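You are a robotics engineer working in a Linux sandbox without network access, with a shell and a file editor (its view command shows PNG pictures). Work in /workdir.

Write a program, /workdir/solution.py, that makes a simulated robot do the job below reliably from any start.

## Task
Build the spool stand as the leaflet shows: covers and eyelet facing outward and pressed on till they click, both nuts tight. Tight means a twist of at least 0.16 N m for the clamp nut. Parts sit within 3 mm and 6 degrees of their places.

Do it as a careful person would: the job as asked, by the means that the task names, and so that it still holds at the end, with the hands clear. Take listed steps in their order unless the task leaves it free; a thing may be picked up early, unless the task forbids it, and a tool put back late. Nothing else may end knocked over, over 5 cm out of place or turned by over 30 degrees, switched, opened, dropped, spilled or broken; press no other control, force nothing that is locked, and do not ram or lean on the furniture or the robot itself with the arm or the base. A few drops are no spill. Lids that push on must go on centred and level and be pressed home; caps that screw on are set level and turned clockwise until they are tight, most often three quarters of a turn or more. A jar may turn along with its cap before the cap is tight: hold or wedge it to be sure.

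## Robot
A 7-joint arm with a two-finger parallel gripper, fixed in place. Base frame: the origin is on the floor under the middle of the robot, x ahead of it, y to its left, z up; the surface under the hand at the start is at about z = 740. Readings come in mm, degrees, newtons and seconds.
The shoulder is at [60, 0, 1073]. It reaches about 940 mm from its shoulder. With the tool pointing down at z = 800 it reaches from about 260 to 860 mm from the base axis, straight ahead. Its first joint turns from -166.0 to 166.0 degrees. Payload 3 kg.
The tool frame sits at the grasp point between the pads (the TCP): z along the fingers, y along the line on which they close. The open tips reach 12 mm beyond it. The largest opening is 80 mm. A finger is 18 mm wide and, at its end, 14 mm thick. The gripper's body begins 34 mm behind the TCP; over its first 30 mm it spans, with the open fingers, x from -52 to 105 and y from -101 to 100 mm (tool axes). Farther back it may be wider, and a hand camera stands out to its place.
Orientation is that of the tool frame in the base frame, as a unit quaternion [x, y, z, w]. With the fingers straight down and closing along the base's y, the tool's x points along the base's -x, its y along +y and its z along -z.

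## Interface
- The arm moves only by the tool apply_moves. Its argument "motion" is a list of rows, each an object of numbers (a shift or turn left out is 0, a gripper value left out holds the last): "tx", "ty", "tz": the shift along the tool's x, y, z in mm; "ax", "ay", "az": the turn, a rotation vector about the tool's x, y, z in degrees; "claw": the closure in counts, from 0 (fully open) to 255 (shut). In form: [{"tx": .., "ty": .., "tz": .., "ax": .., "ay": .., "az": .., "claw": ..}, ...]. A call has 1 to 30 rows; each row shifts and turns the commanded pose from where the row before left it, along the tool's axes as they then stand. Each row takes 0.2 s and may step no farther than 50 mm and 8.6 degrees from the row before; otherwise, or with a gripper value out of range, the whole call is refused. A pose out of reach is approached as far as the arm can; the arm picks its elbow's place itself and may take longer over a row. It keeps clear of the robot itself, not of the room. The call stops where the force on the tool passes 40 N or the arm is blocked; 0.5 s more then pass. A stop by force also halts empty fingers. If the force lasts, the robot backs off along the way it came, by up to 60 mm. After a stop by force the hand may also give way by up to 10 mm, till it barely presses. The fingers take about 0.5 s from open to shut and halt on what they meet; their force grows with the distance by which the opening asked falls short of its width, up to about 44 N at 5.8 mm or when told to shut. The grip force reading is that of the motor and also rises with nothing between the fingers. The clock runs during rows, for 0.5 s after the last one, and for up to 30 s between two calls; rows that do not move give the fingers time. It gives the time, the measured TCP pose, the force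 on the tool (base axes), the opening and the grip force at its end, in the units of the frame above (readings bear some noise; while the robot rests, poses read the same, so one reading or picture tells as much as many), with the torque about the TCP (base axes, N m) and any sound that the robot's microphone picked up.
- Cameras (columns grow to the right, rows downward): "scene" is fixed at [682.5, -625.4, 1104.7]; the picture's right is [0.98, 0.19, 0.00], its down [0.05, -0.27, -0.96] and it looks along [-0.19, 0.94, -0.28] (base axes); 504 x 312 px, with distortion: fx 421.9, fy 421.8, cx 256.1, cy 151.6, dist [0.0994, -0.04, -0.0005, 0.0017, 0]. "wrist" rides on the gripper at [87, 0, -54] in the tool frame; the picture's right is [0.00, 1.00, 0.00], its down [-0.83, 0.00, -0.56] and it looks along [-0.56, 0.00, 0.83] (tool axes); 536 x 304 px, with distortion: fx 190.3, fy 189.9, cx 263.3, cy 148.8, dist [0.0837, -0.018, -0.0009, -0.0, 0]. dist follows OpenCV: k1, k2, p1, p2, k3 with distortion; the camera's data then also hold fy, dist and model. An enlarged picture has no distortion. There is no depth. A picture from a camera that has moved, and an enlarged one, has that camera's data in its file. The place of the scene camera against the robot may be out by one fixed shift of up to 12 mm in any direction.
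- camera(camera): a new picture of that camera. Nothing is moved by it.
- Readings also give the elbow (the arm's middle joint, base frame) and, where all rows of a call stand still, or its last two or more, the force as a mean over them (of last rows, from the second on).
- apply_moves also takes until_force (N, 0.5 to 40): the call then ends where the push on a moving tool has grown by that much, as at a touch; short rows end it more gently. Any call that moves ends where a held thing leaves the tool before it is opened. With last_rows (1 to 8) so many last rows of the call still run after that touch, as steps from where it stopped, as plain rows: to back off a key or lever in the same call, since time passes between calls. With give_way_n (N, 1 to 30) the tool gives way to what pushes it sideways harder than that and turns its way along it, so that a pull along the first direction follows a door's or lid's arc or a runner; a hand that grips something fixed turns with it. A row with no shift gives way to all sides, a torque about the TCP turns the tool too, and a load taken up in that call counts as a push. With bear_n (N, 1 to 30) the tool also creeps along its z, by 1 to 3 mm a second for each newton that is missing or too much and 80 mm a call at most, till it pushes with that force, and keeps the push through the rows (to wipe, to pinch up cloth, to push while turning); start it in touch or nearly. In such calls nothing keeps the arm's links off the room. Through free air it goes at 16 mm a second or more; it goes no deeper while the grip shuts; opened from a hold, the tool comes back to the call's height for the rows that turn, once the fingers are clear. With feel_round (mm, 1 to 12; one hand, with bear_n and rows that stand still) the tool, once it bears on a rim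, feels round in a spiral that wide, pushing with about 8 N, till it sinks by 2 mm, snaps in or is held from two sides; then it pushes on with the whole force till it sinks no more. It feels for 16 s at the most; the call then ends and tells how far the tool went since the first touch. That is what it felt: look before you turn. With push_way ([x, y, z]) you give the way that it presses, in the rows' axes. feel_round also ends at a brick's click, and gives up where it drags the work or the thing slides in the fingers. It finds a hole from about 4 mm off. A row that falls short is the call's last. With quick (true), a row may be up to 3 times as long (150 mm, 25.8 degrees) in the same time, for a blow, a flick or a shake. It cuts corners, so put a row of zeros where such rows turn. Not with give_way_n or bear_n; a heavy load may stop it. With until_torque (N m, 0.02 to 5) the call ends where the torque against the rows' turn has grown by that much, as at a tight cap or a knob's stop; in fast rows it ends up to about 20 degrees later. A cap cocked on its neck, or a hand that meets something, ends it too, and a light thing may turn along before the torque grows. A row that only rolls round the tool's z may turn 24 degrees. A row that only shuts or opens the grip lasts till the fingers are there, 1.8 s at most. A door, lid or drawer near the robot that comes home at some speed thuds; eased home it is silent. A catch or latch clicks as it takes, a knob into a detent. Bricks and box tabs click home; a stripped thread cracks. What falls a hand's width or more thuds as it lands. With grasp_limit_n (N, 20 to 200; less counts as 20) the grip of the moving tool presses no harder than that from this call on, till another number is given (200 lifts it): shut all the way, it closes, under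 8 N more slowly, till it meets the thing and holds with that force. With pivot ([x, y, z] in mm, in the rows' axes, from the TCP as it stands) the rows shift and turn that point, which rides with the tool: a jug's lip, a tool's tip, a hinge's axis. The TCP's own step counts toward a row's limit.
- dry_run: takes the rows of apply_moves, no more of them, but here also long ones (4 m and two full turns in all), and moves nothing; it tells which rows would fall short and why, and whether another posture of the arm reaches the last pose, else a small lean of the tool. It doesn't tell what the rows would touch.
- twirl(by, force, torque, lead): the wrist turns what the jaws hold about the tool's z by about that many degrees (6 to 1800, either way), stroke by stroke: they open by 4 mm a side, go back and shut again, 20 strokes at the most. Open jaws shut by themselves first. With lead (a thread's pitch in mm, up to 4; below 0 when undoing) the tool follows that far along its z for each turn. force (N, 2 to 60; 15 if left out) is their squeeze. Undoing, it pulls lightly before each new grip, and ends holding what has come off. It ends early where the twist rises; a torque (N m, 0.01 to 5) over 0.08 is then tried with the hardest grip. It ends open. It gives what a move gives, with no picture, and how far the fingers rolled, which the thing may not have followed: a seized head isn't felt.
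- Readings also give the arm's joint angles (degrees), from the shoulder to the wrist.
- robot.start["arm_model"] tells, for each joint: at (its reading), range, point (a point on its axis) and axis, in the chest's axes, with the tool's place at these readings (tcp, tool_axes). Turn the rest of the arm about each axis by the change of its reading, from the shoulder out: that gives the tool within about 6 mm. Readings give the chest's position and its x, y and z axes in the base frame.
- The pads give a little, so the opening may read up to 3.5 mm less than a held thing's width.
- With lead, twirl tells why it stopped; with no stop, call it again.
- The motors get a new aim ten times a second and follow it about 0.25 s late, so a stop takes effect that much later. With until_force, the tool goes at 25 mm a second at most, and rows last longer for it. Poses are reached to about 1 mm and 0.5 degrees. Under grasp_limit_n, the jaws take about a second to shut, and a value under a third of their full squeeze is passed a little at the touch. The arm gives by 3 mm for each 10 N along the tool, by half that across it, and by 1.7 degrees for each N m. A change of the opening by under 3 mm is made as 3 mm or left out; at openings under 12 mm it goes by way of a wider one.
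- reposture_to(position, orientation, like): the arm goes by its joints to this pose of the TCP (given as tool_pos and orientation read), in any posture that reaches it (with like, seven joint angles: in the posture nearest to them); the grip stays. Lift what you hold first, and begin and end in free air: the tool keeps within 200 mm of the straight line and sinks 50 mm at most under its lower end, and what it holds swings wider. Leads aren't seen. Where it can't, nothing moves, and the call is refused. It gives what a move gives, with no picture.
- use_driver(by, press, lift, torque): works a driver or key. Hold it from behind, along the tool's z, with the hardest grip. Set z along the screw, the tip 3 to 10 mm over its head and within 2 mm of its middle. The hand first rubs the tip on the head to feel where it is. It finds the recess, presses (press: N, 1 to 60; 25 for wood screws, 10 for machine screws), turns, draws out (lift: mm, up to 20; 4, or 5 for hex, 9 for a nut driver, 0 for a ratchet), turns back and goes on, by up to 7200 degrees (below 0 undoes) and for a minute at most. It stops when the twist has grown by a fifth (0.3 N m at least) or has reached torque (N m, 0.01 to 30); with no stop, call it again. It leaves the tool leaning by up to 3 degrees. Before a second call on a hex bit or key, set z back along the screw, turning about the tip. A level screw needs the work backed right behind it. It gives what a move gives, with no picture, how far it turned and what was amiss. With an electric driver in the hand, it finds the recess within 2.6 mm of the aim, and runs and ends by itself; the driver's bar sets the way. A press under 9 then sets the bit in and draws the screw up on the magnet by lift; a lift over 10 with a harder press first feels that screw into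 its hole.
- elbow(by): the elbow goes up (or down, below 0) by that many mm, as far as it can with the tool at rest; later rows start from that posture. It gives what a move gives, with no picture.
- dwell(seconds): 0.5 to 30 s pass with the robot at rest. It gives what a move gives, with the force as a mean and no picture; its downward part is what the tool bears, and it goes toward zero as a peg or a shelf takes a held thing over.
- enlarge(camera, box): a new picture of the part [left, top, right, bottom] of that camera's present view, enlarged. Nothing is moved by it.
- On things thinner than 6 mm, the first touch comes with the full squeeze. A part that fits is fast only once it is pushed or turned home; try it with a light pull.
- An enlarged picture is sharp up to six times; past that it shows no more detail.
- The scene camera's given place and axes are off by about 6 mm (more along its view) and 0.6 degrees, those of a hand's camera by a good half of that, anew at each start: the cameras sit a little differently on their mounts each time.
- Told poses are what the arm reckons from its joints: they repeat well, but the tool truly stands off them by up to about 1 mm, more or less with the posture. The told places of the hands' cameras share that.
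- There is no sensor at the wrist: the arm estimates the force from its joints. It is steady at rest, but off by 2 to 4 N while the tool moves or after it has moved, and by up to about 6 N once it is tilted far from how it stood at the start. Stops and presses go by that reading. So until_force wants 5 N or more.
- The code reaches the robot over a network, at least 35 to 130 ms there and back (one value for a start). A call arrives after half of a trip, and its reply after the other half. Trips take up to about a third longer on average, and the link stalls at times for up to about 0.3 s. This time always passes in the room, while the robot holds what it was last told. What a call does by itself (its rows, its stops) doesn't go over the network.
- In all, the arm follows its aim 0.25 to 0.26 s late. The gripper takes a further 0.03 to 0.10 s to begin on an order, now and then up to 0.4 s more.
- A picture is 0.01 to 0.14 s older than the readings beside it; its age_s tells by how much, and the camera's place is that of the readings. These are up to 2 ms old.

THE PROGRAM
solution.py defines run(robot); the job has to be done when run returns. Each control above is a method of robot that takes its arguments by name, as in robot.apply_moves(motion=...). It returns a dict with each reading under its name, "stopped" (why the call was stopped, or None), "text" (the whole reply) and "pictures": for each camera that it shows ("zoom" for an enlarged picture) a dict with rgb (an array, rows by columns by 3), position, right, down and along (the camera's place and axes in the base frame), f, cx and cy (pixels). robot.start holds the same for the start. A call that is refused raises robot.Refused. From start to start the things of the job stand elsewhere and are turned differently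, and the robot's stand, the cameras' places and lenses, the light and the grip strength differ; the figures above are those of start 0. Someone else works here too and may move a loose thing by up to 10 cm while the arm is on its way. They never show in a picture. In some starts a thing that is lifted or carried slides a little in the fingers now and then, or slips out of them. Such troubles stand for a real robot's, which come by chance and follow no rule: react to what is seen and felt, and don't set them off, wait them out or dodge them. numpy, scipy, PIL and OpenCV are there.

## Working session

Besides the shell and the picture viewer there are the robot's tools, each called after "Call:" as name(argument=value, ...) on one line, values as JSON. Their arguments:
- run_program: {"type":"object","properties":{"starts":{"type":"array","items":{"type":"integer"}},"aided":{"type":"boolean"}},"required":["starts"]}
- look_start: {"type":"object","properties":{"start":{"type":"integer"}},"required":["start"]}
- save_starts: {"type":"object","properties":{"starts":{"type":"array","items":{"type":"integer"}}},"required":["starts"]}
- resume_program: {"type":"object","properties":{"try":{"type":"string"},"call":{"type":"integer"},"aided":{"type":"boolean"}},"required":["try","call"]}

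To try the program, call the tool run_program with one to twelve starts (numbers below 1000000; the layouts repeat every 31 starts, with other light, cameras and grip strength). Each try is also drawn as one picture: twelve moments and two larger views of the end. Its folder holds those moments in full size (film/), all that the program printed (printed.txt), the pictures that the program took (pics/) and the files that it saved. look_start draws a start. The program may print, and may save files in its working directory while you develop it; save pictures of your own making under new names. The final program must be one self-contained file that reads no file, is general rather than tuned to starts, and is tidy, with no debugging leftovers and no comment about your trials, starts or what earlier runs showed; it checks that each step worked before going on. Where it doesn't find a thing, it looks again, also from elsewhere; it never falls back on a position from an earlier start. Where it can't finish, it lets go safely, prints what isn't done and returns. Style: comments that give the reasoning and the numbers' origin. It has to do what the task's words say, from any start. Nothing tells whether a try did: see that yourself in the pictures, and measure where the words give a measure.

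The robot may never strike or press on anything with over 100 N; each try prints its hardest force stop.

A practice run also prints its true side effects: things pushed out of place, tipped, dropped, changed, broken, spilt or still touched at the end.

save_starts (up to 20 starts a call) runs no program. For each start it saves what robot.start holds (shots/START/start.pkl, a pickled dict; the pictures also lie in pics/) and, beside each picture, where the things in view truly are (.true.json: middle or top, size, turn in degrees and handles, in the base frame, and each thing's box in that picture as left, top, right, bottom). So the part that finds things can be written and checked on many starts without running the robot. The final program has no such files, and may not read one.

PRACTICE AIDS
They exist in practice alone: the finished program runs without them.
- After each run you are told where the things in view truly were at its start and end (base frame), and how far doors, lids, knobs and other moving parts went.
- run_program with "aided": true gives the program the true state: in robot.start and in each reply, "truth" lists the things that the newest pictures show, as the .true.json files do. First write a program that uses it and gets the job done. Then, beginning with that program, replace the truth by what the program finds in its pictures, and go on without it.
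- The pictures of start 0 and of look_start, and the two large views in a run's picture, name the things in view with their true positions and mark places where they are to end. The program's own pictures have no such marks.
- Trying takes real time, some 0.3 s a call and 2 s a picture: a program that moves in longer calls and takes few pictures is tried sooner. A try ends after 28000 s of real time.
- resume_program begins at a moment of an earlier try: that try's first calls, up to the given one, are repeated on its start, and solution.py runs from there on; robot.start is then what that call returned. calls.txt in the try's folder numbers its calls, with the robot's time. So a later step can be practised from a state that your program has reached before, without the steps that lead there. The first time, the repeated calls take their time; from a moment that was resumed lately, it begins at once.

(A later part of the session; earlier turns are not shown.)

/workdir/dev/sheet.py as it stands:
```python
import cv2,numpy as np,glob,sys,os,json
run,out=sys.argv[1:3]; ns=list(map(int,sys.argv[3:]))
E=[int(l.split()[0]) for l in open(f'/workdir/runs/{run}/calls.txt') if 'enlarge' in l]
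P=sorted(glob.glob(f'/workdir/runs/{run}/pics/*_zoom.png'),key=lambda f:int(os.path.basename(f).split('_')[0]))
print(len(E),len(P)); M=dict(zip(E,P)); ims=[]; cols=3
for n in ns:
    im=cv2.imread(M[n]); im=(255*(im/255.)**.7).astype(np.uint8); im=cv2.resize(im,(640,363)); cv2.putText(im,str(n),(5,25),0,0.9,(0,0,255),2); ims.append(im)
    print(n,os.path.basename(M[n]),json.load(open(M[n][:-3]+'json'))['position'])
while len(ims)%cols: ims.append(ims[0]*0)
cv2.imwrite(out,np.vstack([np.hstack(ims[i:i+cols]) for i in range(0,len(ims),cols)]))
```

Call:
run_program(starts=[322,323,324,325,326,327,328,329,330,331,332,333])

```text
start 322: the program ran to its end; ended at 2273 s after 1344 calls; force stops 0; side effects: none; picture: runs/052_start322/film.png
truly, at the start (base frame, mm): spool stand base middle [573.0, 331.0, 767.0], turned -41.0 degrees; roller rail middle [463.0, 638.0, 749.0], turned -54.0 degrees; roller bearing middle [372.0, 387.0, 755.0], turned -51.0 degrees; roller bearing middle [338.0, 430.0, 755.0], turned -51.0 degrees; roller rail middle [810.0, 186.0, 757.0], turned -38.0 degrees; roller bearing middle [648.0, 126.0, 755.0], turned -38.0 degrees; roller bearing middle [691.0, 92.0, 755.0], turned -38.0 degrees; clamp bar middle [680.0, 22.0, 758.0], turned -38.0 degrees; filament guide middle [278.0, 378.0, 753.0], turned 124.0 degrees; rail cover middle [371.0, 501.0, 760.0], turned -51.0 degrees; clamp nut middle [286.0, 467.0, 754.0], turned 50.0 degrees; rail cover middle [762.0, 125.0, 760.0], turned -38.0 degrees; clamp nut middle [806.0, 47.0, 754.0], turned -41.0 degrees; guide eyelet middle [428.0, 428.0, 756.0], turned 52.0 degrees; stand rail board middle [355.0, 489.0, 748.0], turned -51.0 degrees
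truly, at the end (base frame, mm): spool stand base middle [572.0, 330.0, 767.0], turned -40.0 degrees; roller rail middle [549.0, 351.0, 772.0], turned -130.0 degrees; roller bearing middle [570.0, 277.0, 782.0], turned 48.0 degrees; roller bearing middle [520.0, 320.0, 782.0], turned 52.0 degrees; roller rail middle [596.0, 310.0, 772.0], turned 50.0 degrees; roller bearing middle [624.0, 341.0, 782.0], turned 51.0 degrees; roller bearing middle [575.0, 384.0, 782.0], turned 50.0 degrees; clamp bar middle [572.0, 330.0, 778.0], turned 140.0 degrees; filament guide middle [519.0, 268.0, 777.0], turned -40.0 degrees; rail cover middle [542.0, 356.0, 778.0], turned -130.0 degrees; clamp nut middle [521.0, 375.0, 789.0], turned -37.0 degrees; rail cover middle [603.0, 304.0, 778.0], turned 50.0 degrees; clamp nut middle [624.0, 286.0, 789.0], turned -50.0 degrees; guide eyelet middle [515.0, 263.0, 793.0], turned 140.0 degrees; stand rail board middle [355.0, 489.0, 748.0], turned -51.0 degrees; stand clamp board middle [750.0, 110.0, 748.0], turned -38.0 degrees
The spool stand is built.

start 323: the program ran to its end; ended at 1477 s after 931 calls; force stops 0; side effects: none; picture: runs/052_start323/film.png
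truly, at the start (base frame, mm): spool stand base middle [596.0, 391.0, 767.0], turned -46.0 degrees; roller rail middle [474.0, 638.0, 757.0], turned -175.0 degrees; roller bearing middle [430.0, 437.0, 755.0], turned -45.0 degrees; roller bearing middle [391.0, 476.0, 755.0], turned -45.0 degrees; roller rail middle [861.0, 229.0, 757.0], turned -70.0 degrees; roller bearing middle [655.0, 171.0, 755.0], turned -49.0 degrees; roller bearing middle [692.0, 130.0, 755.0], turned -49.0 degrees; clamp bar middle [668.0, 63.0, 758.0], turned -49.0 degrees; filament guide middle [346.0, 435.0, 753.0], turned -22.0 degrees; rail cover middle [416.0, 550.0, 760.0], turned -45.0 degrees; clamp nut middle [257.0, 472.0, 754.0], turned -138.0 degrees; rail cover middle [768.0, 150.0, 760.0], turned -49.0 degrees; clamp nut middle [776.0, 10.0, 754.0], turned -2.0 degrees; guide eyelet middle [585.0, 542.0, 756.0], turned -139.0 degrees
truly, at the end (base frame, mm): spool stand base middle [597.0, 391.0, 767.0], turned -46.0 degrees; roller rail middle [575.0, 412.0, 772.0], turned -136.0 degrees; roller bearing middle [649.0, 396.0, 781.0], turned 41.0 degrees; roller bearing middle [544.0, 384.0, 782.0], turned -137.0 degrees; roller rail middle [618.0, 368.0, 772.0], turned 44.0 degrees; roller bearing middle [589.0, 338.0, 781.0], turned 47.0 degrees; roller bearing middle [605.0, 442.0, 782.0], turned -137.0 degrees; clamp bar middle [668.0, 63.0, 758.0], turned -49.0 degrees; filament guide middle [346.0, 435.0, 753.0], turned -22.0 degrees; rail cover middle [566.0, 422.0, 766.0], turned -136.0 degrees; clamp nut middle [257.0, 472.0, 754.0], turned -138.0 degrees; rail cover middle [625.0, 361.0, 778.0], turned 44.0 degrees; clamp nut middle [776.0, 10.0, 754.0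], turned -2.0 degrees; guide eyelet middle [585.0, 542.0, 756.0], turned -139.0 degrees; stand rail board middle [402.0, 536.0, 748.0], turned -45.0 degrees; spool stand leaflet middle [782.0, 542.0, 873.0], turned -44.0 degrees
Setback at 1090 s, with the cover next: stopped in row 2: the held thing left the tool; the commanded pose is now the measured one
Setback at 1113 s, with the cover next: stopped in row 4: the held thing left the tool; the commanded pose is now the measured one
Setback at 1304 s, with the cover next: the cover didn't click
Setback at 1328 s, with the cover next: the cover didn't click
Setback at 1353 s, with the cover next: the cover didn't click
Setback at 1378 s, with the cover next: the cover didn't click
Setback at 1401 s, with the cover next: the cover didn't click
Setback at 1426 s, with the cover next: the cover didn't click
Setback at 1451 s, with the cover next: the cover didn't click
Setback at 1476 s, with the cover next: the cover didn't click
Giving up: the cover didn't click
Not built in: cover, bar, nut, nut, guide, eyelet

start 324: the program ran to its end; ended at 2512 s after 1432 calls; force stops 0; side effects: none; picture: runs/052_start324/film.png
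truly, at the start (base frame, mm): spool stand base middle [578.0, 468.0, 767.0], turned -52.0 degrees; roller rail middle [438.0, 762.0, 757.0], turned -179.0 degrees; roller bearing middle [392.0, 538.0, 755.0], turned -45.0 degrees; roller bearing middle [353.0, 576.0, 755.0], turned -45.0 degrees; roller rail middle [792.0, 307.0, 757.0], turned -46.0 degrees; roller bearing middle [624.0, 270.0, 755.0], turned -46.0 degrees; roller bearing middle [662.0, 230.0, 755.0], turned -46.0 degrees; clamp bar middle [642.0, 162.0, 758.0], turned -46.0 degrees; filament guide middle [437.0, 582.0, 753.0], turned -47.0 degrees; rail cover middle [378.0, 651.0, 760.0], turned -45.0 degrees; clamp nut middle [211.0, 586.0, 754.0], turned 39.0 degrees; rail cover middle [737.0, 254.0, 760.0], turned -46.0 degrees; clamp nut middle [815.0, 200.0, 754.0], turned 24.0 degrees; guide eyelet middle [373.0, 502.0, 756.0], turned -94.0 degrees; stand clamp board middle [723.0, 240.0, 748.0], turned -46.0 degrees
truly, at the end (base frame, mm): spool stand base middle [576.0, 467.0, 767.0], turned -51.0 degrees; roller rail middle [557.0, 492.0, 772.0], turned -141.0 degrees; roller bearing middle [563.0, 416.0, 782.0], turned 37.0 degrees; roller bearing middle [523.0, 466.0, 782.0], turned 129.0 degrees; roller rail middle [595.0, 443.0, 772.0], turned 39.0 degrees; roller bearing middle [629.0, 468.0, 782.0], turned 41.0 degrees; roller bearing middle [589.0, 519.0, 782.0], turned 41.0 degrees; clamp bar middle [576.0, 468.0, 778.0], turned 129.0 degrees; filament guide middle [512.0, 416.0, 777.0], turned -52.0 degrees; rail cover middle [551.0, 499.0, 778.0], turned -141.0 degrees; clamp nut middle [533.0, 520.0, 789.0], turned -50.0 degrees; rail cover middle [601.0, 436.0,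 778.0], turned 39.0 degrees; clamp nut middle [618.0, 414.0, 789.0], turned -149.0 degrees; guide eyelet middle [507.0, 413.0, 793.0], turned -52.0 degrees; stand rail board middle [365.0, 638.0, 748.0], turned -44.0 degrees; stand clamp board middle [723.0, 240.0, 748.0], turned -46.0 degrees
Setback at 1154 s, with the cover next: stopped in row 5: the force on the tool changed by as much as was asked; the commanded pose now lies on the row's line, as far along as the tool got
The spool stand is built.

start 325: the program ran to its end; ended at 2549 s after 1512 calls; force stops 0; side effects: none; picture: runs/052_start325/film.png
truly, at the start (base frame, mm): spool stand base middle [569.0, 315.0, 767.0], turned 134.0 degrees; roller rail middle [438.0, 594.0, 757.0], turned 173.0 degrees; roller bearing middle [402.0, 403.0, 755.0], turned -45.0 degrees; roller bearing middle [363.0, 442.0, 755.0], turned -45.0 degrees; roller rail middle [888.0, 242.0, 755.0], turned 179.0 degrees; roller bearing middle [667.0, 155.0, 755.0], turned -41.0 degrees; roller bearing middle [709.0, 118.0, 755.0], turned -41.0 degrees; clamp bar middle [694.0, 49.0, 758.0], turned -41.0 degrees; filament guide middle [265.0, 412.0, 753.0], turned 161.0 degrees; rail cover middle [388.0, 516.0, 760.0], turned -45.0 degrees; clamp nut middle [207.0, 458.0, 754.0], turned 76.0 degrees; rail cover middle [781.0, 148.0, 760.0], turned -41.0 degrees; clamp nut middle [750.0, 90.0, 754.0], turned 152.0 degrees; guide eyelet middle [464.0, 440.0, 756.0], turned 85.0 degrees
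truly, at the end (base frame, mm): spool stand base middle [568.0, 316.0, 767.0], turned 134.0 degrees; roller rail middle [546.0, 338.0, 772.0], turned -136.0 degrees; roller bearing middle [515.0, 310.0, 782.0], turned -138.0 degrees; roller bearing middle [560.0, 263.0, 782.0], turned 44.0 degrees; roller rail middle [589.0, 293.0, 772.0], turned 44.0 degrees; roller bearing middle [575.0, 368.0, 782.0], turned -46.0 degrees; roller bearing middle [620.0, 322.0, 782.0], turned -135.0 degrees; clamp bar middle [567.0, 316.0, 778.0], turned -46.0 degrees; filament guide middle [627.0, 373.0, 777.0], turned 134.0 degrees; rail cover middle [540.0, 344.0, 778.0], turned -136.0 degrees; clamp nut middle [520.0, 364.0, 789.0], turned -1.0 degrees; rail cover middle [595.0, 287.0, 778.0], turned 44.0 degrees; clamp nut middle [615.0, 267.0, 789.0], turned -16.0 degrees; guide eyelet middle [631.0, 377.0, 793.0], turned -46.0 degrees; spool stand leaflet middle [768.0, 556.0, 873.0], turned -46.0 degrees; stand clamp board middle [768.0, 133.0, 748.0], turned -41.0 degrees
Setback at 219 s, with the rail next: stopped in row 4: the held thing left the tool; the commanded pose is now the measured one
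Setback at 406 s, with the rail next: stopped in row 4: the held thing left the tool; the commanded pose is now the measured one
Setback at 578 s, with the bearing next: stopped in row 6: the held thing left the tool; the commanded pose is now the measured one
Setback at 603 s, with the bearing next: the fingers missed the bearing
Setback at 627 s, with the bearing next: stopped in row 2: the force on the tool changed by as much as was asked; the commanded pose now lies on the row's line, as far along as the tool got
Setback at 1104 s, with the cover next: stopped in row 27: the held thing left the tool; the commanded pose is now the measured one
The spool stand is built.

start 326: the program ran to its end; ended at 2235 s after 1350 calls; force stops 0; side effects: none; picture: runs/052_start326/film.png
truly, at the start (base frame, mm): spool stand base middle [435.0, 471.0, 767.0], turned 53.0 degrees; roller rail middle [268.0, 691.0, 757.0], turned 113.0 degrees; roller bearing middle [218.0, 508.0, 755.0], turned -45.0 degrees; roller bearing middle [179.0, 547.0, 755.0], turned -45.0 degrees; roller rail middle [661.0, 295.0, 757.0], turned -45.0 degrees; roller bearing middle [493.0, 255.0, 755.0], turned -45.0 degrees; roller bearing middle [532.0, 216.0, 755.0], turned -45.0 degrees; clamp bar middle [513.0, 147.0, 758.0], turned -45.0 degrees; filament guide middle [83.0, 540.0, 753.0], turned 11.0 degrees; rail cover middle [204.0, 621.0, 760.0], turned -45.0 degrees; clamp nut middle [268.0, 538.0, 754.0], turned 135.0 degrees; rail cover middle [606.0, 241.0, 760.0], turned -45.0 degrees; clamp nut middle [730.0, 224.0, 754.0], turned 172.0 degrees; guide eyelet middle [179.0, 742.0, 756.0], turned 24.0 degrees; stand clamp board middle [592.0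, 226.0, 748.0], turned -45.0 degrees; stand rail board middle [190.0, 607.0, 748.0], turned -45.0 degrees
truly, at the end (base frame, mm): spool stand base middle [434.0, 470.0, 767.0], turned 53.0 degrees; roller rail middle [453.0, 495.0, 772.0], turned 143.0 degrees; roller bearing middle [421.0, 522.0, 782.0], turned 141.0 degrees; roller bearing middle [382.0, 470.0, 782.0], turned 144.0 degrees; roller rail middle [416.0, 446.0, 772.0], turned -37.0 degrees; roller bearing middle [487.0, 471.0, 782.0], turned 145.0 degrees; roller bearing middle [448.0, 419.0, 782.0], turned -127.0 degrees; clamp bar middle [435.0, 471.0, 778.0], turned 52.0 degrees; filament guide middle [499.0, 421.0, 777.0], turned 52.0 degrees; rail cover middle [459.0, 502.0, 778.0], turned 143.0 degrees; clamp nut middle [476.0, 524.0, 789.0], turned -83.0 degrees; rail cover middle [410.0, 439.0, 778.0], turned -37.0 degrees; clamp nut middle [393.0, 416.0, 789.0], turned -4.0 degrees; guide eyelet middle [504.0, 417.0, 793.0], turned 53.0 degrees; stand clamp board middle [592.0, 226.0, 748.0], turned -45.0 degrees; spool stand leaflet middle [573.0, 690.0, 873.0], turned -49.0 degrees
Setback at 2089 s, with the eyelet next: stopped in row 13: the held thing left the tool; the commanded pose is now the measured one
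The spool stand is built.

start 327: the program ran to its end; ended at 1239 s after 750 calls; force stops 0; side effects: none; picture: runs/052_start327/film.png
truly, at the start (base frame, mm): spool stand base middle [547.0, 373.0, 767.0], turned -35.0 degrees; roller rail middle [421.0, 664.0, 757.0], turned 146.0 degrees; roller bearing middle [383.0, 465.0, 755.0], turned -45.0 degrees; roller bearing middle [344.0, 504.0, 755.0], turned -45.0 degrees; roller rail middle [835.0, 263.0, 757.0], turned -144.0 degrees; roller bearing middle [638.0, 231.0, 755.0], turned -47.0 degrees; roller bearing middle [676.0, 191.0, 755.0], turned -47.0 degrees; clamp bar middle [654.0, 123.0, 758.0], turned -47.0 degrees; filament guide middle [306.0, 473.0, 753.0], turned 41.0 degrees; rail cover middle [369.0, 579.0, 760.0], turned -45.0 degrees; clamp nut middle [434.0, 512.0, 754.0], turned -3.0 degrees; rail cover middle [751.0, 213.0, 760.0], turned -47.0 degrees; clamp nut middle [560.0, 190.0, 754.0], turned -146.0 degrees; guide eyelet middle [501.0, 527.0, 756.0], turned 16.0 degrees
truly, at the end (base frame, mm): spool stand base middle [546.0, 374.0, 767.0], turned -35.0 degrees; roller rail middle [520.0, 392.0, 772.0], turned -125.0 degrees; roller bearing middle [496.0, 358.0, 781.0], turned 53.0 degrees; roller bearing middle [544.0, 427.0, 781.0], turned -129.0 degrees; roller rail middle [571.0, 356.0, 772.0], turned 55.0 degrees; roller bearing middle [596.0, 390.0, 782.0], turned -124.0 degrees; roller bearing middle [548.0, 321.0, 782.0], turned 54.0 degrees; clamp bar middle [655.0, 124.0, 758.0], turned -47.0 degrees; filament guide middle [306.0, 473.0, 753.0], turned 41.0 degrees; rail cover middle [369.0, 579.0, 760.0], turned -45.0 degrees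; clamp nut middle [434.0, 512.0, 754.0], turned -3.0 degrees; rail cover middle [581.0, 347.0, 766.0], turned 55.0 degrees; clamp nut middle [561.0, 191.0, 754.0], turned -146.0 degrees; guide eyelet middle [501.0, 527.0, 756.0], turned 16.0 degrees; stand clamp board middle [738.0, 200.0, 748.0], turned -47.0 degrees; spool stand leaflet middle [731.0, 612.0, 873.0], turned -39.0 degrees
Setback at 1020 s, with the cover next: the cover didn't click
Setback at 1044 s, with the cover next: the cover didn't click
Setback at 1068 s, with the cover next: the cover didn't click
Setback at 1092 s, with the cover next: the cover didn't click
Setback at 1117 s, with the cover next: the cover didn't click
Setback at 1141 s, with the cover next: the cover didn't click
Setback at 1165 s, with the cover next: the cover didn't click
Setback at 1189 s, with the cover next: the cover didn't click
Setback at 1214 s, with the cover next: the cover didn't click
Setback at 1238 s, with the cover next: the cover didn't click
Giving up: the cover didn't click
Not built in: cover, cover, bar, nut, nut, guide, eyelet

start 328: the program ran to its end; ended at 2232 s after 1303 calls; force stops 0; side effects: none; picture: runs/052_start328/film.png
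truly, at the start (base frame, mm): spool stand base middle [526.0, 421.0, 767.0], turned 122.0 degrees; roller rail middle [390.0, 704.0, 756.0], turned -94.0 degrees; roller bearing middle [324.0, 472.0, 755.0], turned -45.0 degrees; roller bearing middle [285.0, 511.0, 755.0], turned -45.0 degrees; roller rail middle [764.0, 248.0, 757.0], turned 163.0 degrees; roller bearing middle [567.0, 210.0, 755.0], turned -51.0 degrees; roller bearing middle [602.0, 167.0, 755.0], turned -51.0 degrees; clamp bar middle [576.0, 101.0, 758.0], turned -51.0 degrees; filament guide middle [240.0, 565.0, 753.0], turned 31.0 degrees; rail cover middle [310.0, 586.0, 760.0], turned -45.0 degrees; clamp nut middle [389.0, 525.0, 754.0], turned 71.0 degrees; rail cover middle [678.0, 185.0, 760.0], turned -51.0 degrees; clamp nut middle [606.0, 239.0, 754.0], turned 45.0 degrees; guide eyelet middle [300.0, 450.0, 756.0], turned -155.0 degrees; stand rail board middle [296.0, 571.0, 748.0], turned -45.0 degrees; teal t-shirt middle [141.0, 815.0, 784.0], its own corners (two of the hem, then the upper outer ends) [[213.0, 754.0, 743.0], [120.0, 809.0, 742.0], [289.0, 849.0, 752.0], [147.0, 724.0, 741.0]], the middle of its top edge [85.0, 916.0, 745.0], 12% lying open
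truly, at the end (base frame, mm): spool stand base middle [526.0, 421.0, 767.0], turned 122.0 degrees; roller rail middle [509.0, 448.0, 772.0], turned -148.0 degrees; roller bearing middle [473.0, 427.0, 782.0], turned -148.0 degrees; roller bearing middle [507.0, 371.0, 782.0], turned -58.0 degrees; roller rail middle [542.0, 395.0, 772.0], turned 32.0 degrees; roller bearing middle [544.0, 471.0, 782.0], turned -146.0 degrees; roller bearing middle [578.0, 415.0, 782.0], turned -146.0 degrees; clamp bar middle [525.0, 422.0, 778.0], turned -58.0 degrees; filament guide middle [595.0, 464.0, 777.0], turned 122.0 degrees; rail cover middle [505.0, 456.0, 778.0], turned -148.0 degrees; clamp nut middle [490.0, 479.0, 789.0], turned -93.0 degrees; rail cover middle [546.0, 387.0, 778.0], turned 32.0 degrees; clamp nut middle [561.0, 363.0, 789.0], turned 31.0 degrees; guide eyelet middle [600.0, 468.0, 793.0], turned -58.0 degrees; spool stand leaflet middle [709.0, 607.0, 873.0], turned -45.0 degrees; stand clamp board middle [662.0, 172.0, 748.0], turned -51.0 degrees
The spool stand is built.

start 329: the program ran to its end; ended at 2290 s after 1337 calls; force stops 0; side effects: none; picture: runs/052_start329/film.png
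truly, at the start (base frame, mm): spool stand base middle [637.0, 464.0, 767.0], turned 45.0 degrees; roller rail middle [445.0, 697.0, 757.0], turned 82.0 degrees; roller bearing middle [419.0, 505.0, 755.0], turned -35.0 degrees; roller bearing middle [374.0, 537.0, 755.0], turned -35.0 degrees; roller rail middle [878.0, 286.0, 757.0], turned 85.0 degrees; roller bearing middle [687.0, 263.0, 755.0], turned -51.0 degrees; roller bearing middle [722.0, 220.0, 755.0], turned -51.0 degrees; clamp bar middle [696.0, 154.0, 758.0], turned -51.0 degrees; filament guide middle [304.0, 511.0, 753.0], turned 55.0 degrees; rail cover middle [386.0, 615.0, 760.0], turned -35.0 degrees; clamp nut middle [321.0, 575.0, 754.0], turned -35.0 degrees; rail cover middle [798.0, 238.0, 760.0], turned -51.0 degrees; clamp nut middle [812.0, 104.0, 754.0], turned 124.0 degrees; guide eyelet middle [343.0, 464.0, 756.0], turned 30.0 degrees; stand rail board middle [375.0, 598.0, 748.0], turned -35.0 degrees
truly, at the end (base frame, mm): spool stand base middle [610.0, 443.0, 767.0], turned 45.0 degrees; roller rail middle [632.0, 466.0, 772.0], turned 135.0 degrees; roller bearing middle [603.0, 496.0, 782.0], turned -43.0 degrees; roller bearing middle [557.0, 450.0, 782.0], turned -135.0 degrees; roller rail middle [588.0, 421.0, 772.0], turned -45.0 degrees; roller bearing middle [663.0, 437.0, 782.0], turned -43.0 degrees; roller bearing middle [617.0, 391.0, 782.0], turned 137.0 degrees; clamp bar middle [610.0, 444.0, 778.0], turned 45.0 degrees; filament guide middle [668.0, 386.0, 777.0], turned 45.0 degrees; rail cover middle [582.0, 415.0, 778.0], turned -45.0 degrees; clamp nut middle [658.0, 492.0, 789.0], turned 72.0 degrees; rail cover middle [638.0, 472.0, 778.0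], turned 135.0 degrees; clamp nut middle [562.0, 395.0, 789.0], turned 166.0 degrees; guide eyelet middle [673.0, 382.0, 793.0], turned -135.0 degrees; stand clamp board middle [783.0, 225.0, 748.0], turned -51.0 degrees; spool stand leaflet middle [814.0, 642.0, 873.0], turned -51.0 degrees
The spool stand is built.

start 330: the program ran to its end; ended at 2299 s after 1343 calls; force stops 0; side effects: none; picture: runs/052_start330/film.png
truly, at the start (base frame, mm): spool stand base middle [526.0, 313.0, 767.0], turned -53.0 degrees; roller rail middle [417.0, 553.0, 757.0], turned -30.0 degrees; roller bearing middle [359.0, 366.0, 755.0], turned -45.0 degrees; roller bearing middle [320.0, 405.0, 755.0], turned -45.0 degrees; roller rail middle [784.0, 120.0, 757.0], turned -59.0 degrees; roller bearing middle [611.0, 120.0, 755.0], turned -59.0 degrees; roller bearing middle [640.0, 73.0, 755.0], turned -59.0 degrees; clamp bar middle [605.0, 11.0, 758.0], turned -59.0 degrees; filament guide middle [312.0, 286.0, 753.0], turned 50.0 degrees; rail cover middle [345.0, 480.0, 760.0], turned -45.0 degrees; clamp nut middle [274.0, 451.0, 754.0], turned -45.0 degrees; rail cover middle [718.0, 80.0, 760.0], turned -59.0 degrees; clamp nut middle [801.0, 6.0, 754.0], turned 65.0 degrees; guide eyelet middle [418.0, 414.0, 756.0], turned 97.0 degrees; stand rail board middle [331.0, 465.0, 748.0], turned -45.0 degrees; spool stand leaflet middle [690.0, 525.0, 873.0], turned -42.0 degrees
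truly, at the end (base frame, mm): spool stand base middle [524.0, 313.0, 767.0], turned -53.0 degrees; roller rail middle [543.0, 289.0, 772.0], turned 37.0 degrees; roller bearing middle [510.0, 262.0, 782.0], turned 38.0 degrees; roller bearing middle [471.0, 314.0, 782.0], turned 39.0 degrees; roller rail middle [505.0, 338.0, 772.0], turned -143.0 degrees; roller bearing middle [577.0, 313.0, 782.0], turned 38.0 degrees; roller bearing middle [538.0, 365.0, 782.0], turned 127.0 degrees; clamp bar middle [524.0, 313.0, 778.0], turned -53.0 degrees; filament guide middle [459.0, 264.0, 777.0], turned -53.0 degrees; rail cover middle [500.0, 345.0, 778.0], turned -143.0 degrees; clamp nut middle [483.0, 367.0, 789.0], turned -85.0 degrees; rail cover middle [548.0, 282.0, 778.0], turned 37.0 degrees; clamp nut middle [565.0, 259.0, 789.0], turned 52.0 degrees; guide eyelet middle [454.0, 260.0, 793.0], turned 127.0 degrees; stand rail board middle [331.0, 465.0, 748.0], turned -45.0 degrees; stand clamp board middle [701.0, 69.0, 748.0], turned -59.0 degrees
The spool stand is built.

start 331: the program ran to its end; ended at 2367 s after 1356 calls; force stops 0; side effects: none; picture: runs/052_start331/film.png
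truly, at the start (base frame, mm): spool stand base middle [508.0, 270.0, 767.0], turned -33.0 degrees; roller rail middle [401.0, 570.0, 757.0], turned 69.0 degrees; roller bearing middle [358.0, 368.0, 755.0], turned -40.0 degrees; roller bearing middle [316.0, 403.0, 755.0], turned -40.0 degrees; roller rail middle [846.0, 181.0, 755.0], turned -28.0 degrees; roller bearing middle [607.0, 118.0, 755.0], turned -44.0 degrees; roller bearing middle [646.0, 80.0, 755.0], turned -44.0 degrees; clamp bar middle [628.0, 11.0, 758.0], turned -44.0 degrees; filament guide middle [307.0, 288.0, 753.0], turned 60.0 degrees; rail cover middle [334.0, 479.0, 760.0], turned -40.0 degrees; clamp nut middle [386.0, 408.0, 754.0], turned -173.0 degrees; rail cover middle [720.0, 106.0, 760.0], turned -44.0 degrees; clamp nut middle [805.0, 66.0, 754.0], turned 35.0 degrees; guide eyelet middle [336.0, 607.0, 756.0], turned -46.0 degrees
truly, at the end (base frame, mm): spool stand base middle [507.0, 269.0, 767.0], turned -33.0 degrees; roller rail middle [481.0, 286.0, 772.0], turned -123.0 degrees; roller bearing middle [457.0, 251.0, 782.0], turned -123.0 degrees; roller bearing middle [503.0, 322.0, 782.0], turned -125.0 degrees; roller rail middle [533.0, 252.0, 772.0], turned 57.0 degrees; roller bearing middle [557.0, 286.0, 782.0], turned -34.0 degrees; roller bearing middle [512.0, 216.0, 782.0], turned 55.0 degrees; clamp bar middle [508.0, 269.0, 778.0], turned -33.0 degrees; filament guide middle [463.0, 199.0, 777.0], turned -33.0 degrees; rail cover middle [474.0, 290.0, 778.0], turned -123.0 degrees; clamp nut middle [564.0, 232.0, 789.0], turned -154.0 degrees; rail cover middle [541.0, 247.0, 778.0], turned 57.0 degrees; clamp nut middle [450.0, 305.0, 789.0],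 turned 25.0 degrees; guide eyelet middle [460.0, 194.0, 793.0], turned -33.0 degrees; stand clamp board middle [706.0, 91.0, 748.0], turned -44.0 degrees; stand rail board middle [321.0, 464.0, 748.0], turned -40.0 degrees
The spool stand is built.

start 332: the program ran to its end; ended at 2928 s after 1668 calls; force stops 0; side effects: none; picture: runs/052_start332/film.png
truly, at the start (base frame, mm): spool stand base middle [554.0, 377.0, 767.0], turned -140.0 degrees; roller rail middle [438.0, 649.0, 757.0], turned 156.0 degrees; roller bearing middle [394.0, 472.0, 755.0], turned -43.0 degrees; roller bearing middle [354.0, 509.0, 755.0], turned -43.0 degrees; roller rail middle [884.0, 307.0, 756.0], turned 11.0 degrees; roller bearing middle [670.0, 222.0, 755.0], turned -42.0 degrees; roller bearing middle [711.0, 185.0, 755.0], turned -42.0 degrees; clamp bar middle [695.0, 115.0, 758.0], turned -42.0 degrees; filament guide middle [335.0, 396.0, 753.0], turned -133.0 degrees; rail cover middle [376.0, 585.0, 760.0], turned -43.0 degrees; clamp nut middle [200.0, 532.0, 754.0], turned 125.0 degrees; rail cover middle [784.0, 213.0, 760.0], turned -42.0 degrees; clamp nut middle [877.0, 177.0, 754.0], turned 73.0 degrees; guide eyelet middle [348.0, 430.0, 758.0], turned -43.0 degrees; stand clamp board middle [770.0, 198.0, 748.0], turned -42.0 degrees
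truly, at the end (base frame, mm): spool stand base middle [552.0, 377.0, 767.0], turned -140.0 degrees; roller rail middle [528.0, 356.0, 772.0], turned -50.0 degrees; roller bearing middle [500.0, 388.0, 782.0], turned -52.0 degrees; roller bearing middle [549.0, 430.0, 782.0], turned 128.0 degrees; roller rail middle [575.0, 397.0, 772.0], turned 130.0 degrees; roller bearing middle [554.0, 323.0, 782.0], turned -140.0 degrees; roller bearing middle [603.0, 365.0, 782.0], turned 40.0 degrees; clamp bar middle [552.0, 377.0, 778.0], turned 40.0 degrees; filament guide middle [500.0, 439.0, 777.0], turned -140.0 degrees; rail cover middle [521.0, 351.0, 778.0], turned -50.0 degrees; clamp nut middle [500.0, 333.0, 789.0], turned 32.0 degrees; rail cover middle [582.0, 402.0, 778.0], turned 130.0 degrees; clamp nut middle [604.0, 420.0, 789.0], turned 9.0 degrees; guide eyelet middle [496.0, 444.0, 793.0], turned 40.0 degrees; stand rail board middle [358.0, 578.0, 748.0], turned -45.0 degrees; spool stand leaflet middle [715.0, 678.0, 873.0], turned -35.0 degrees
Setback at 445 s, with the rail next: stopped in row 11: the held thing left the tool; the commanded pose is now the measured one
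Setback at 800 s, with the bearing next: the bearing has slid in the fingers
Setback at 1196 s, with the cover next: stopped in row 9: the held thing left the tool; the commanded pose is now the measured one
Setback at 1307 s, with the cover next: stopped in row 2: the held thing left the tool; the commanded pose is now the measured one
Setback at 2668 s, with the guide next: stopped in row 2: the held thing left the tool; the commanded pose is now the measured one
Setback at 2788 s, with the eyelet next: stopped in row 1: the held thing left the tool; the commanded pose is now the measured one
The spool stand is built.

start 333: the program ran to its end; ended at 2408 s after 1383 calls; force stops 0; side effects: none; picture: runs/052_start333/film.png
truly, at the start (base frame, mm): spool stand base middle [534.0, 376.0, 767.0], turned -45.0 degrees; roller rail middle [366.0, 613.0, 757.0], turned -41.0 degrees; roller bearing middle [337.0, 443.0, 755.0], turned -41.0 degrees; roller bearing middle [295.0, 479.0, 755.0], turned -41.0 degrees; roller rail middle [855.0, 296.0, 749.0], turned -71.0 degrees; roller bearing middle [611.0, 157.0, 755.0], turned -43.0 degrees; roller bearing middle [651.0, 119.0, 755.0], turned -43.0 degrees; clamp bar middle [634.0, 50.0, 758.0], turned -43.0 degrees; filament guide middle [257.0, 421.0, 753.0], turned -19.0 degrees; rail cover middle [315.0, 555.0, 760.0], turned -41.0 degrees; clamp nut middle [306.0, 374.0, 754.0], turned 158.0 degrees; rail cover middle [725.0, 147.0, 760.0], turned -43.0 degrees; clamp nut middle [724.0, 48.0, 754.0], turned -146.0 degrees; guide eyelet middle [355.0, 690.0, 756.0], turned 22.0 degrees; stand rail board middle [302.0, 540.0, 748.0], turned -41.0 degrees; teal t-shirt middle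 [176.0, 779.0, 784.0], its own corners (two of the hem, then the upper outer ends) [[248.0, 719.0, 743.0], [155.0, 773.0, 742.0], [324.0, 814.0, 752.0], [183.0, 688.0, 741.0]], the middle of its top edge [121.0, 880.0, 745.0], 12% lying open
truly, at the end (base frame, mm): spool stand base middle [531.0, 375.0, 767.0], turned -45.0 degrees; roller rail middle [553.0, 353.0, 772.0], turned 45.0 degrees; roller bearing middle [525.0, 322.0, 782.0], turned -45.0 degrees; roller bearing middle [479.0, 368.0, 782.0], turned -137.0 degrees; roller rail middle [509.0, 397.0, 772.0], turned -135.0 degrees; roller bearing middle [584.0, 382.0, 782.0], turned 46.0 degrees; roller bearing middle [538.0, 428.0, 782.0], turned 45.0 degrees; clamp bar middle [531.0, 375.0, 778.0], turned -45.0 degrees; filament guide middle [474.0, 317.0, 777.0], turned -45.0 degrees; rail cover middle [503.0, 403.0, 778.0], turned -135.0 degrees; clamp nut middle [580.0, 328.0, 789.0], turned -86.0 degrees; rail cover middle [560.0, 347.0, 778.0], turned 45.0 degrees; clamp nut middle [483.0, 423.0, 789.0], turned 17.0 degrees; guide eyelet middle [469.0, 313.0, 793.0], turned 135.0 degrees; stand rail board middle [304.0, 541.0, 748.0], turned -41.0 degrees; stand clamp board middle [711.0, 132.0, 748.0], turned -43.0 degrees
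The spool stand is built.
```

```bash
cd /workdir; ls runs/052_start327 runs/052_start323; grep -c . runs/052_start327/calls.txt; awk '$1>=545 && $1<=640' runs/052_start327/calls.txt | cut -c1-220
```

```text
runs/052_start323:
calls.txt
film
film.png
pics
printed.txt
solution.py

runs/052_start327:
calls.txt
film
film.png
pics
printed.txt
solution.py
750
545 876.2 s apply_moves
546 877.2 s apply_moves
547 878.1 s apply_moves
548 879.5 s apply_moves
549 880.7 s apply_moves
550 881.6 s apply_moves
551 885.2 s apply_moves
552 885.3 s enlarge
553 887.5 s apply_moves
554 888.5 s apply_moves
555 889.8 s apply_moves
556 891.2 s apply_moves
557 892.5 s apply_moves
558 893.9 s apply_moves
559 894.8 s apply_moves
560 896.8 s apply_moves
561 898.3 s apply_moves
562 900.0 s apply_moves
563 914.0 s apply_moves
564 918.2 s apply_moves
565 918.3 s enlarge
566 919.6 s apply_moves
567 920.5 s apply_moves
568 921.4 s apply_moves
569 922.3 s apply_moves
570 923.3 s apply_moves
571 924.3 s apply_moves
572 925.7 s apply_moves
573 926.9 s apply_moves
574 927.9 s apply_moves
575 931.7 s apply_moves
576 931.7 s enlarge
577 934.2 s apply_moves
578 935.1 s apply_moves
579 936.5 s apply_moves
580 937.8 s apply_moves
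581 939.2 s apply_moves
582 940.5 s apply_moves
583 941.5 s apply_moves
584 943.2 s apply_moves
585 944.8 s apply_moves
586 946.5 s apply_moves
587 947.9 s apply_moves
588 950.1 s apply_moves
589 950.1 s enlarge
590 951.4 s apply_moves
591 952.3 s apply_moves
592 953.3 s apply_moves
593 954.1 s apply_moves
594 955.1 s apply_moves
595 956.0 s apply_moves
596 957.0 s apply_moves
597 958.1 s apply_moves
598 959.0 s apply_moves
599 961.9 s apply_moves
600 961.9 s enlarge
601 962.9 s enlarge
602 965.1 s apply_moves
603 966.2 s apply_moves
604 967.0 s apply_moves
605 967.7 s apply_moves
606 968.5 s apply_moves
607 969.2 s apply_moves
608 970.0 s apply_moves
609 970.7 s apply_moves
610 971.5 s apply_moves
611 972.8 s apply_moves
612 974.1 s apply_moves
613 975.5 s apply_moves
614 976.8 s apply_moves
615 978.2 s apply_moves
616 979.5 s apply_moves
617 980.9 s apply_moves
618 982.2 s apply_moves
619 983.5 s apply_moves
620 983.6 s enlarge
621 984.5 s apply_moves
622 985.2 s apply_moves
623 986.0 s apply_moves
624 986.7 s apply_moves
625 987.4 s apply_moves
626 988.2 s apply_moves
627 989.9 s apply_moves
628 991.3 s apply_moves
629 993.0 s apply_moves
630 994.0 s apply_moves
631 997.5 s apply_moves
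632 997.6 s enlarge
633 1000.3 s apply_moves
634 1001.5 s apply_moves
635 1002.4 s apply_moves
636 1003.2 s apply_moves
637 1008.7 s apply_moves
638 1014.3 s apply_moves
639 1016.0 s apply_moves
640 1017.0 s apply_moves
```

```bash
cd /workdir; grep enlarge runs/052_start327/calls.txt | awk '$1>=575 && $1<=680{printf "%s ",$1}'; echo;  python3 dev/sheet.py 052_start327 /tmp/s327.png 600 601 620 632 $(grep enlarge runs/052_start327/calls.txt | awk '$1>632 && $1<=680{printf "%s ",$1}' | cut -d' ' -f1-2); grep enlarge runs/052_start323/calls.txt | awk '$2>=1150 && $2<=1340{printf "%s(%s) ",$1,$2}'
```

```text
576 589 600 601 620 632 644 656 668 680 
107 107
600 647_zoom.png [674.9, 322.4, 883.0]
601 648_zoom.png [675.0, 322.2, 882.9]
620 667_zoom.png [666.3, 333.6, 849.2]
632 680_zoom.png [532.7, 297.2, 878.9]
644 692_zoom.png [532.2, 296.3, 878.8]
656 705_zoom.png [533.0, 295.4, 878.8]
745(1151.5) 756(1162.2) 770(1195.8) 781(1211.9) 794(1230.5) 805(1245.4) 806(1245.7) 825(1266.8) 837(1281.4) 849(1306.0) 861(1330.5) 
```

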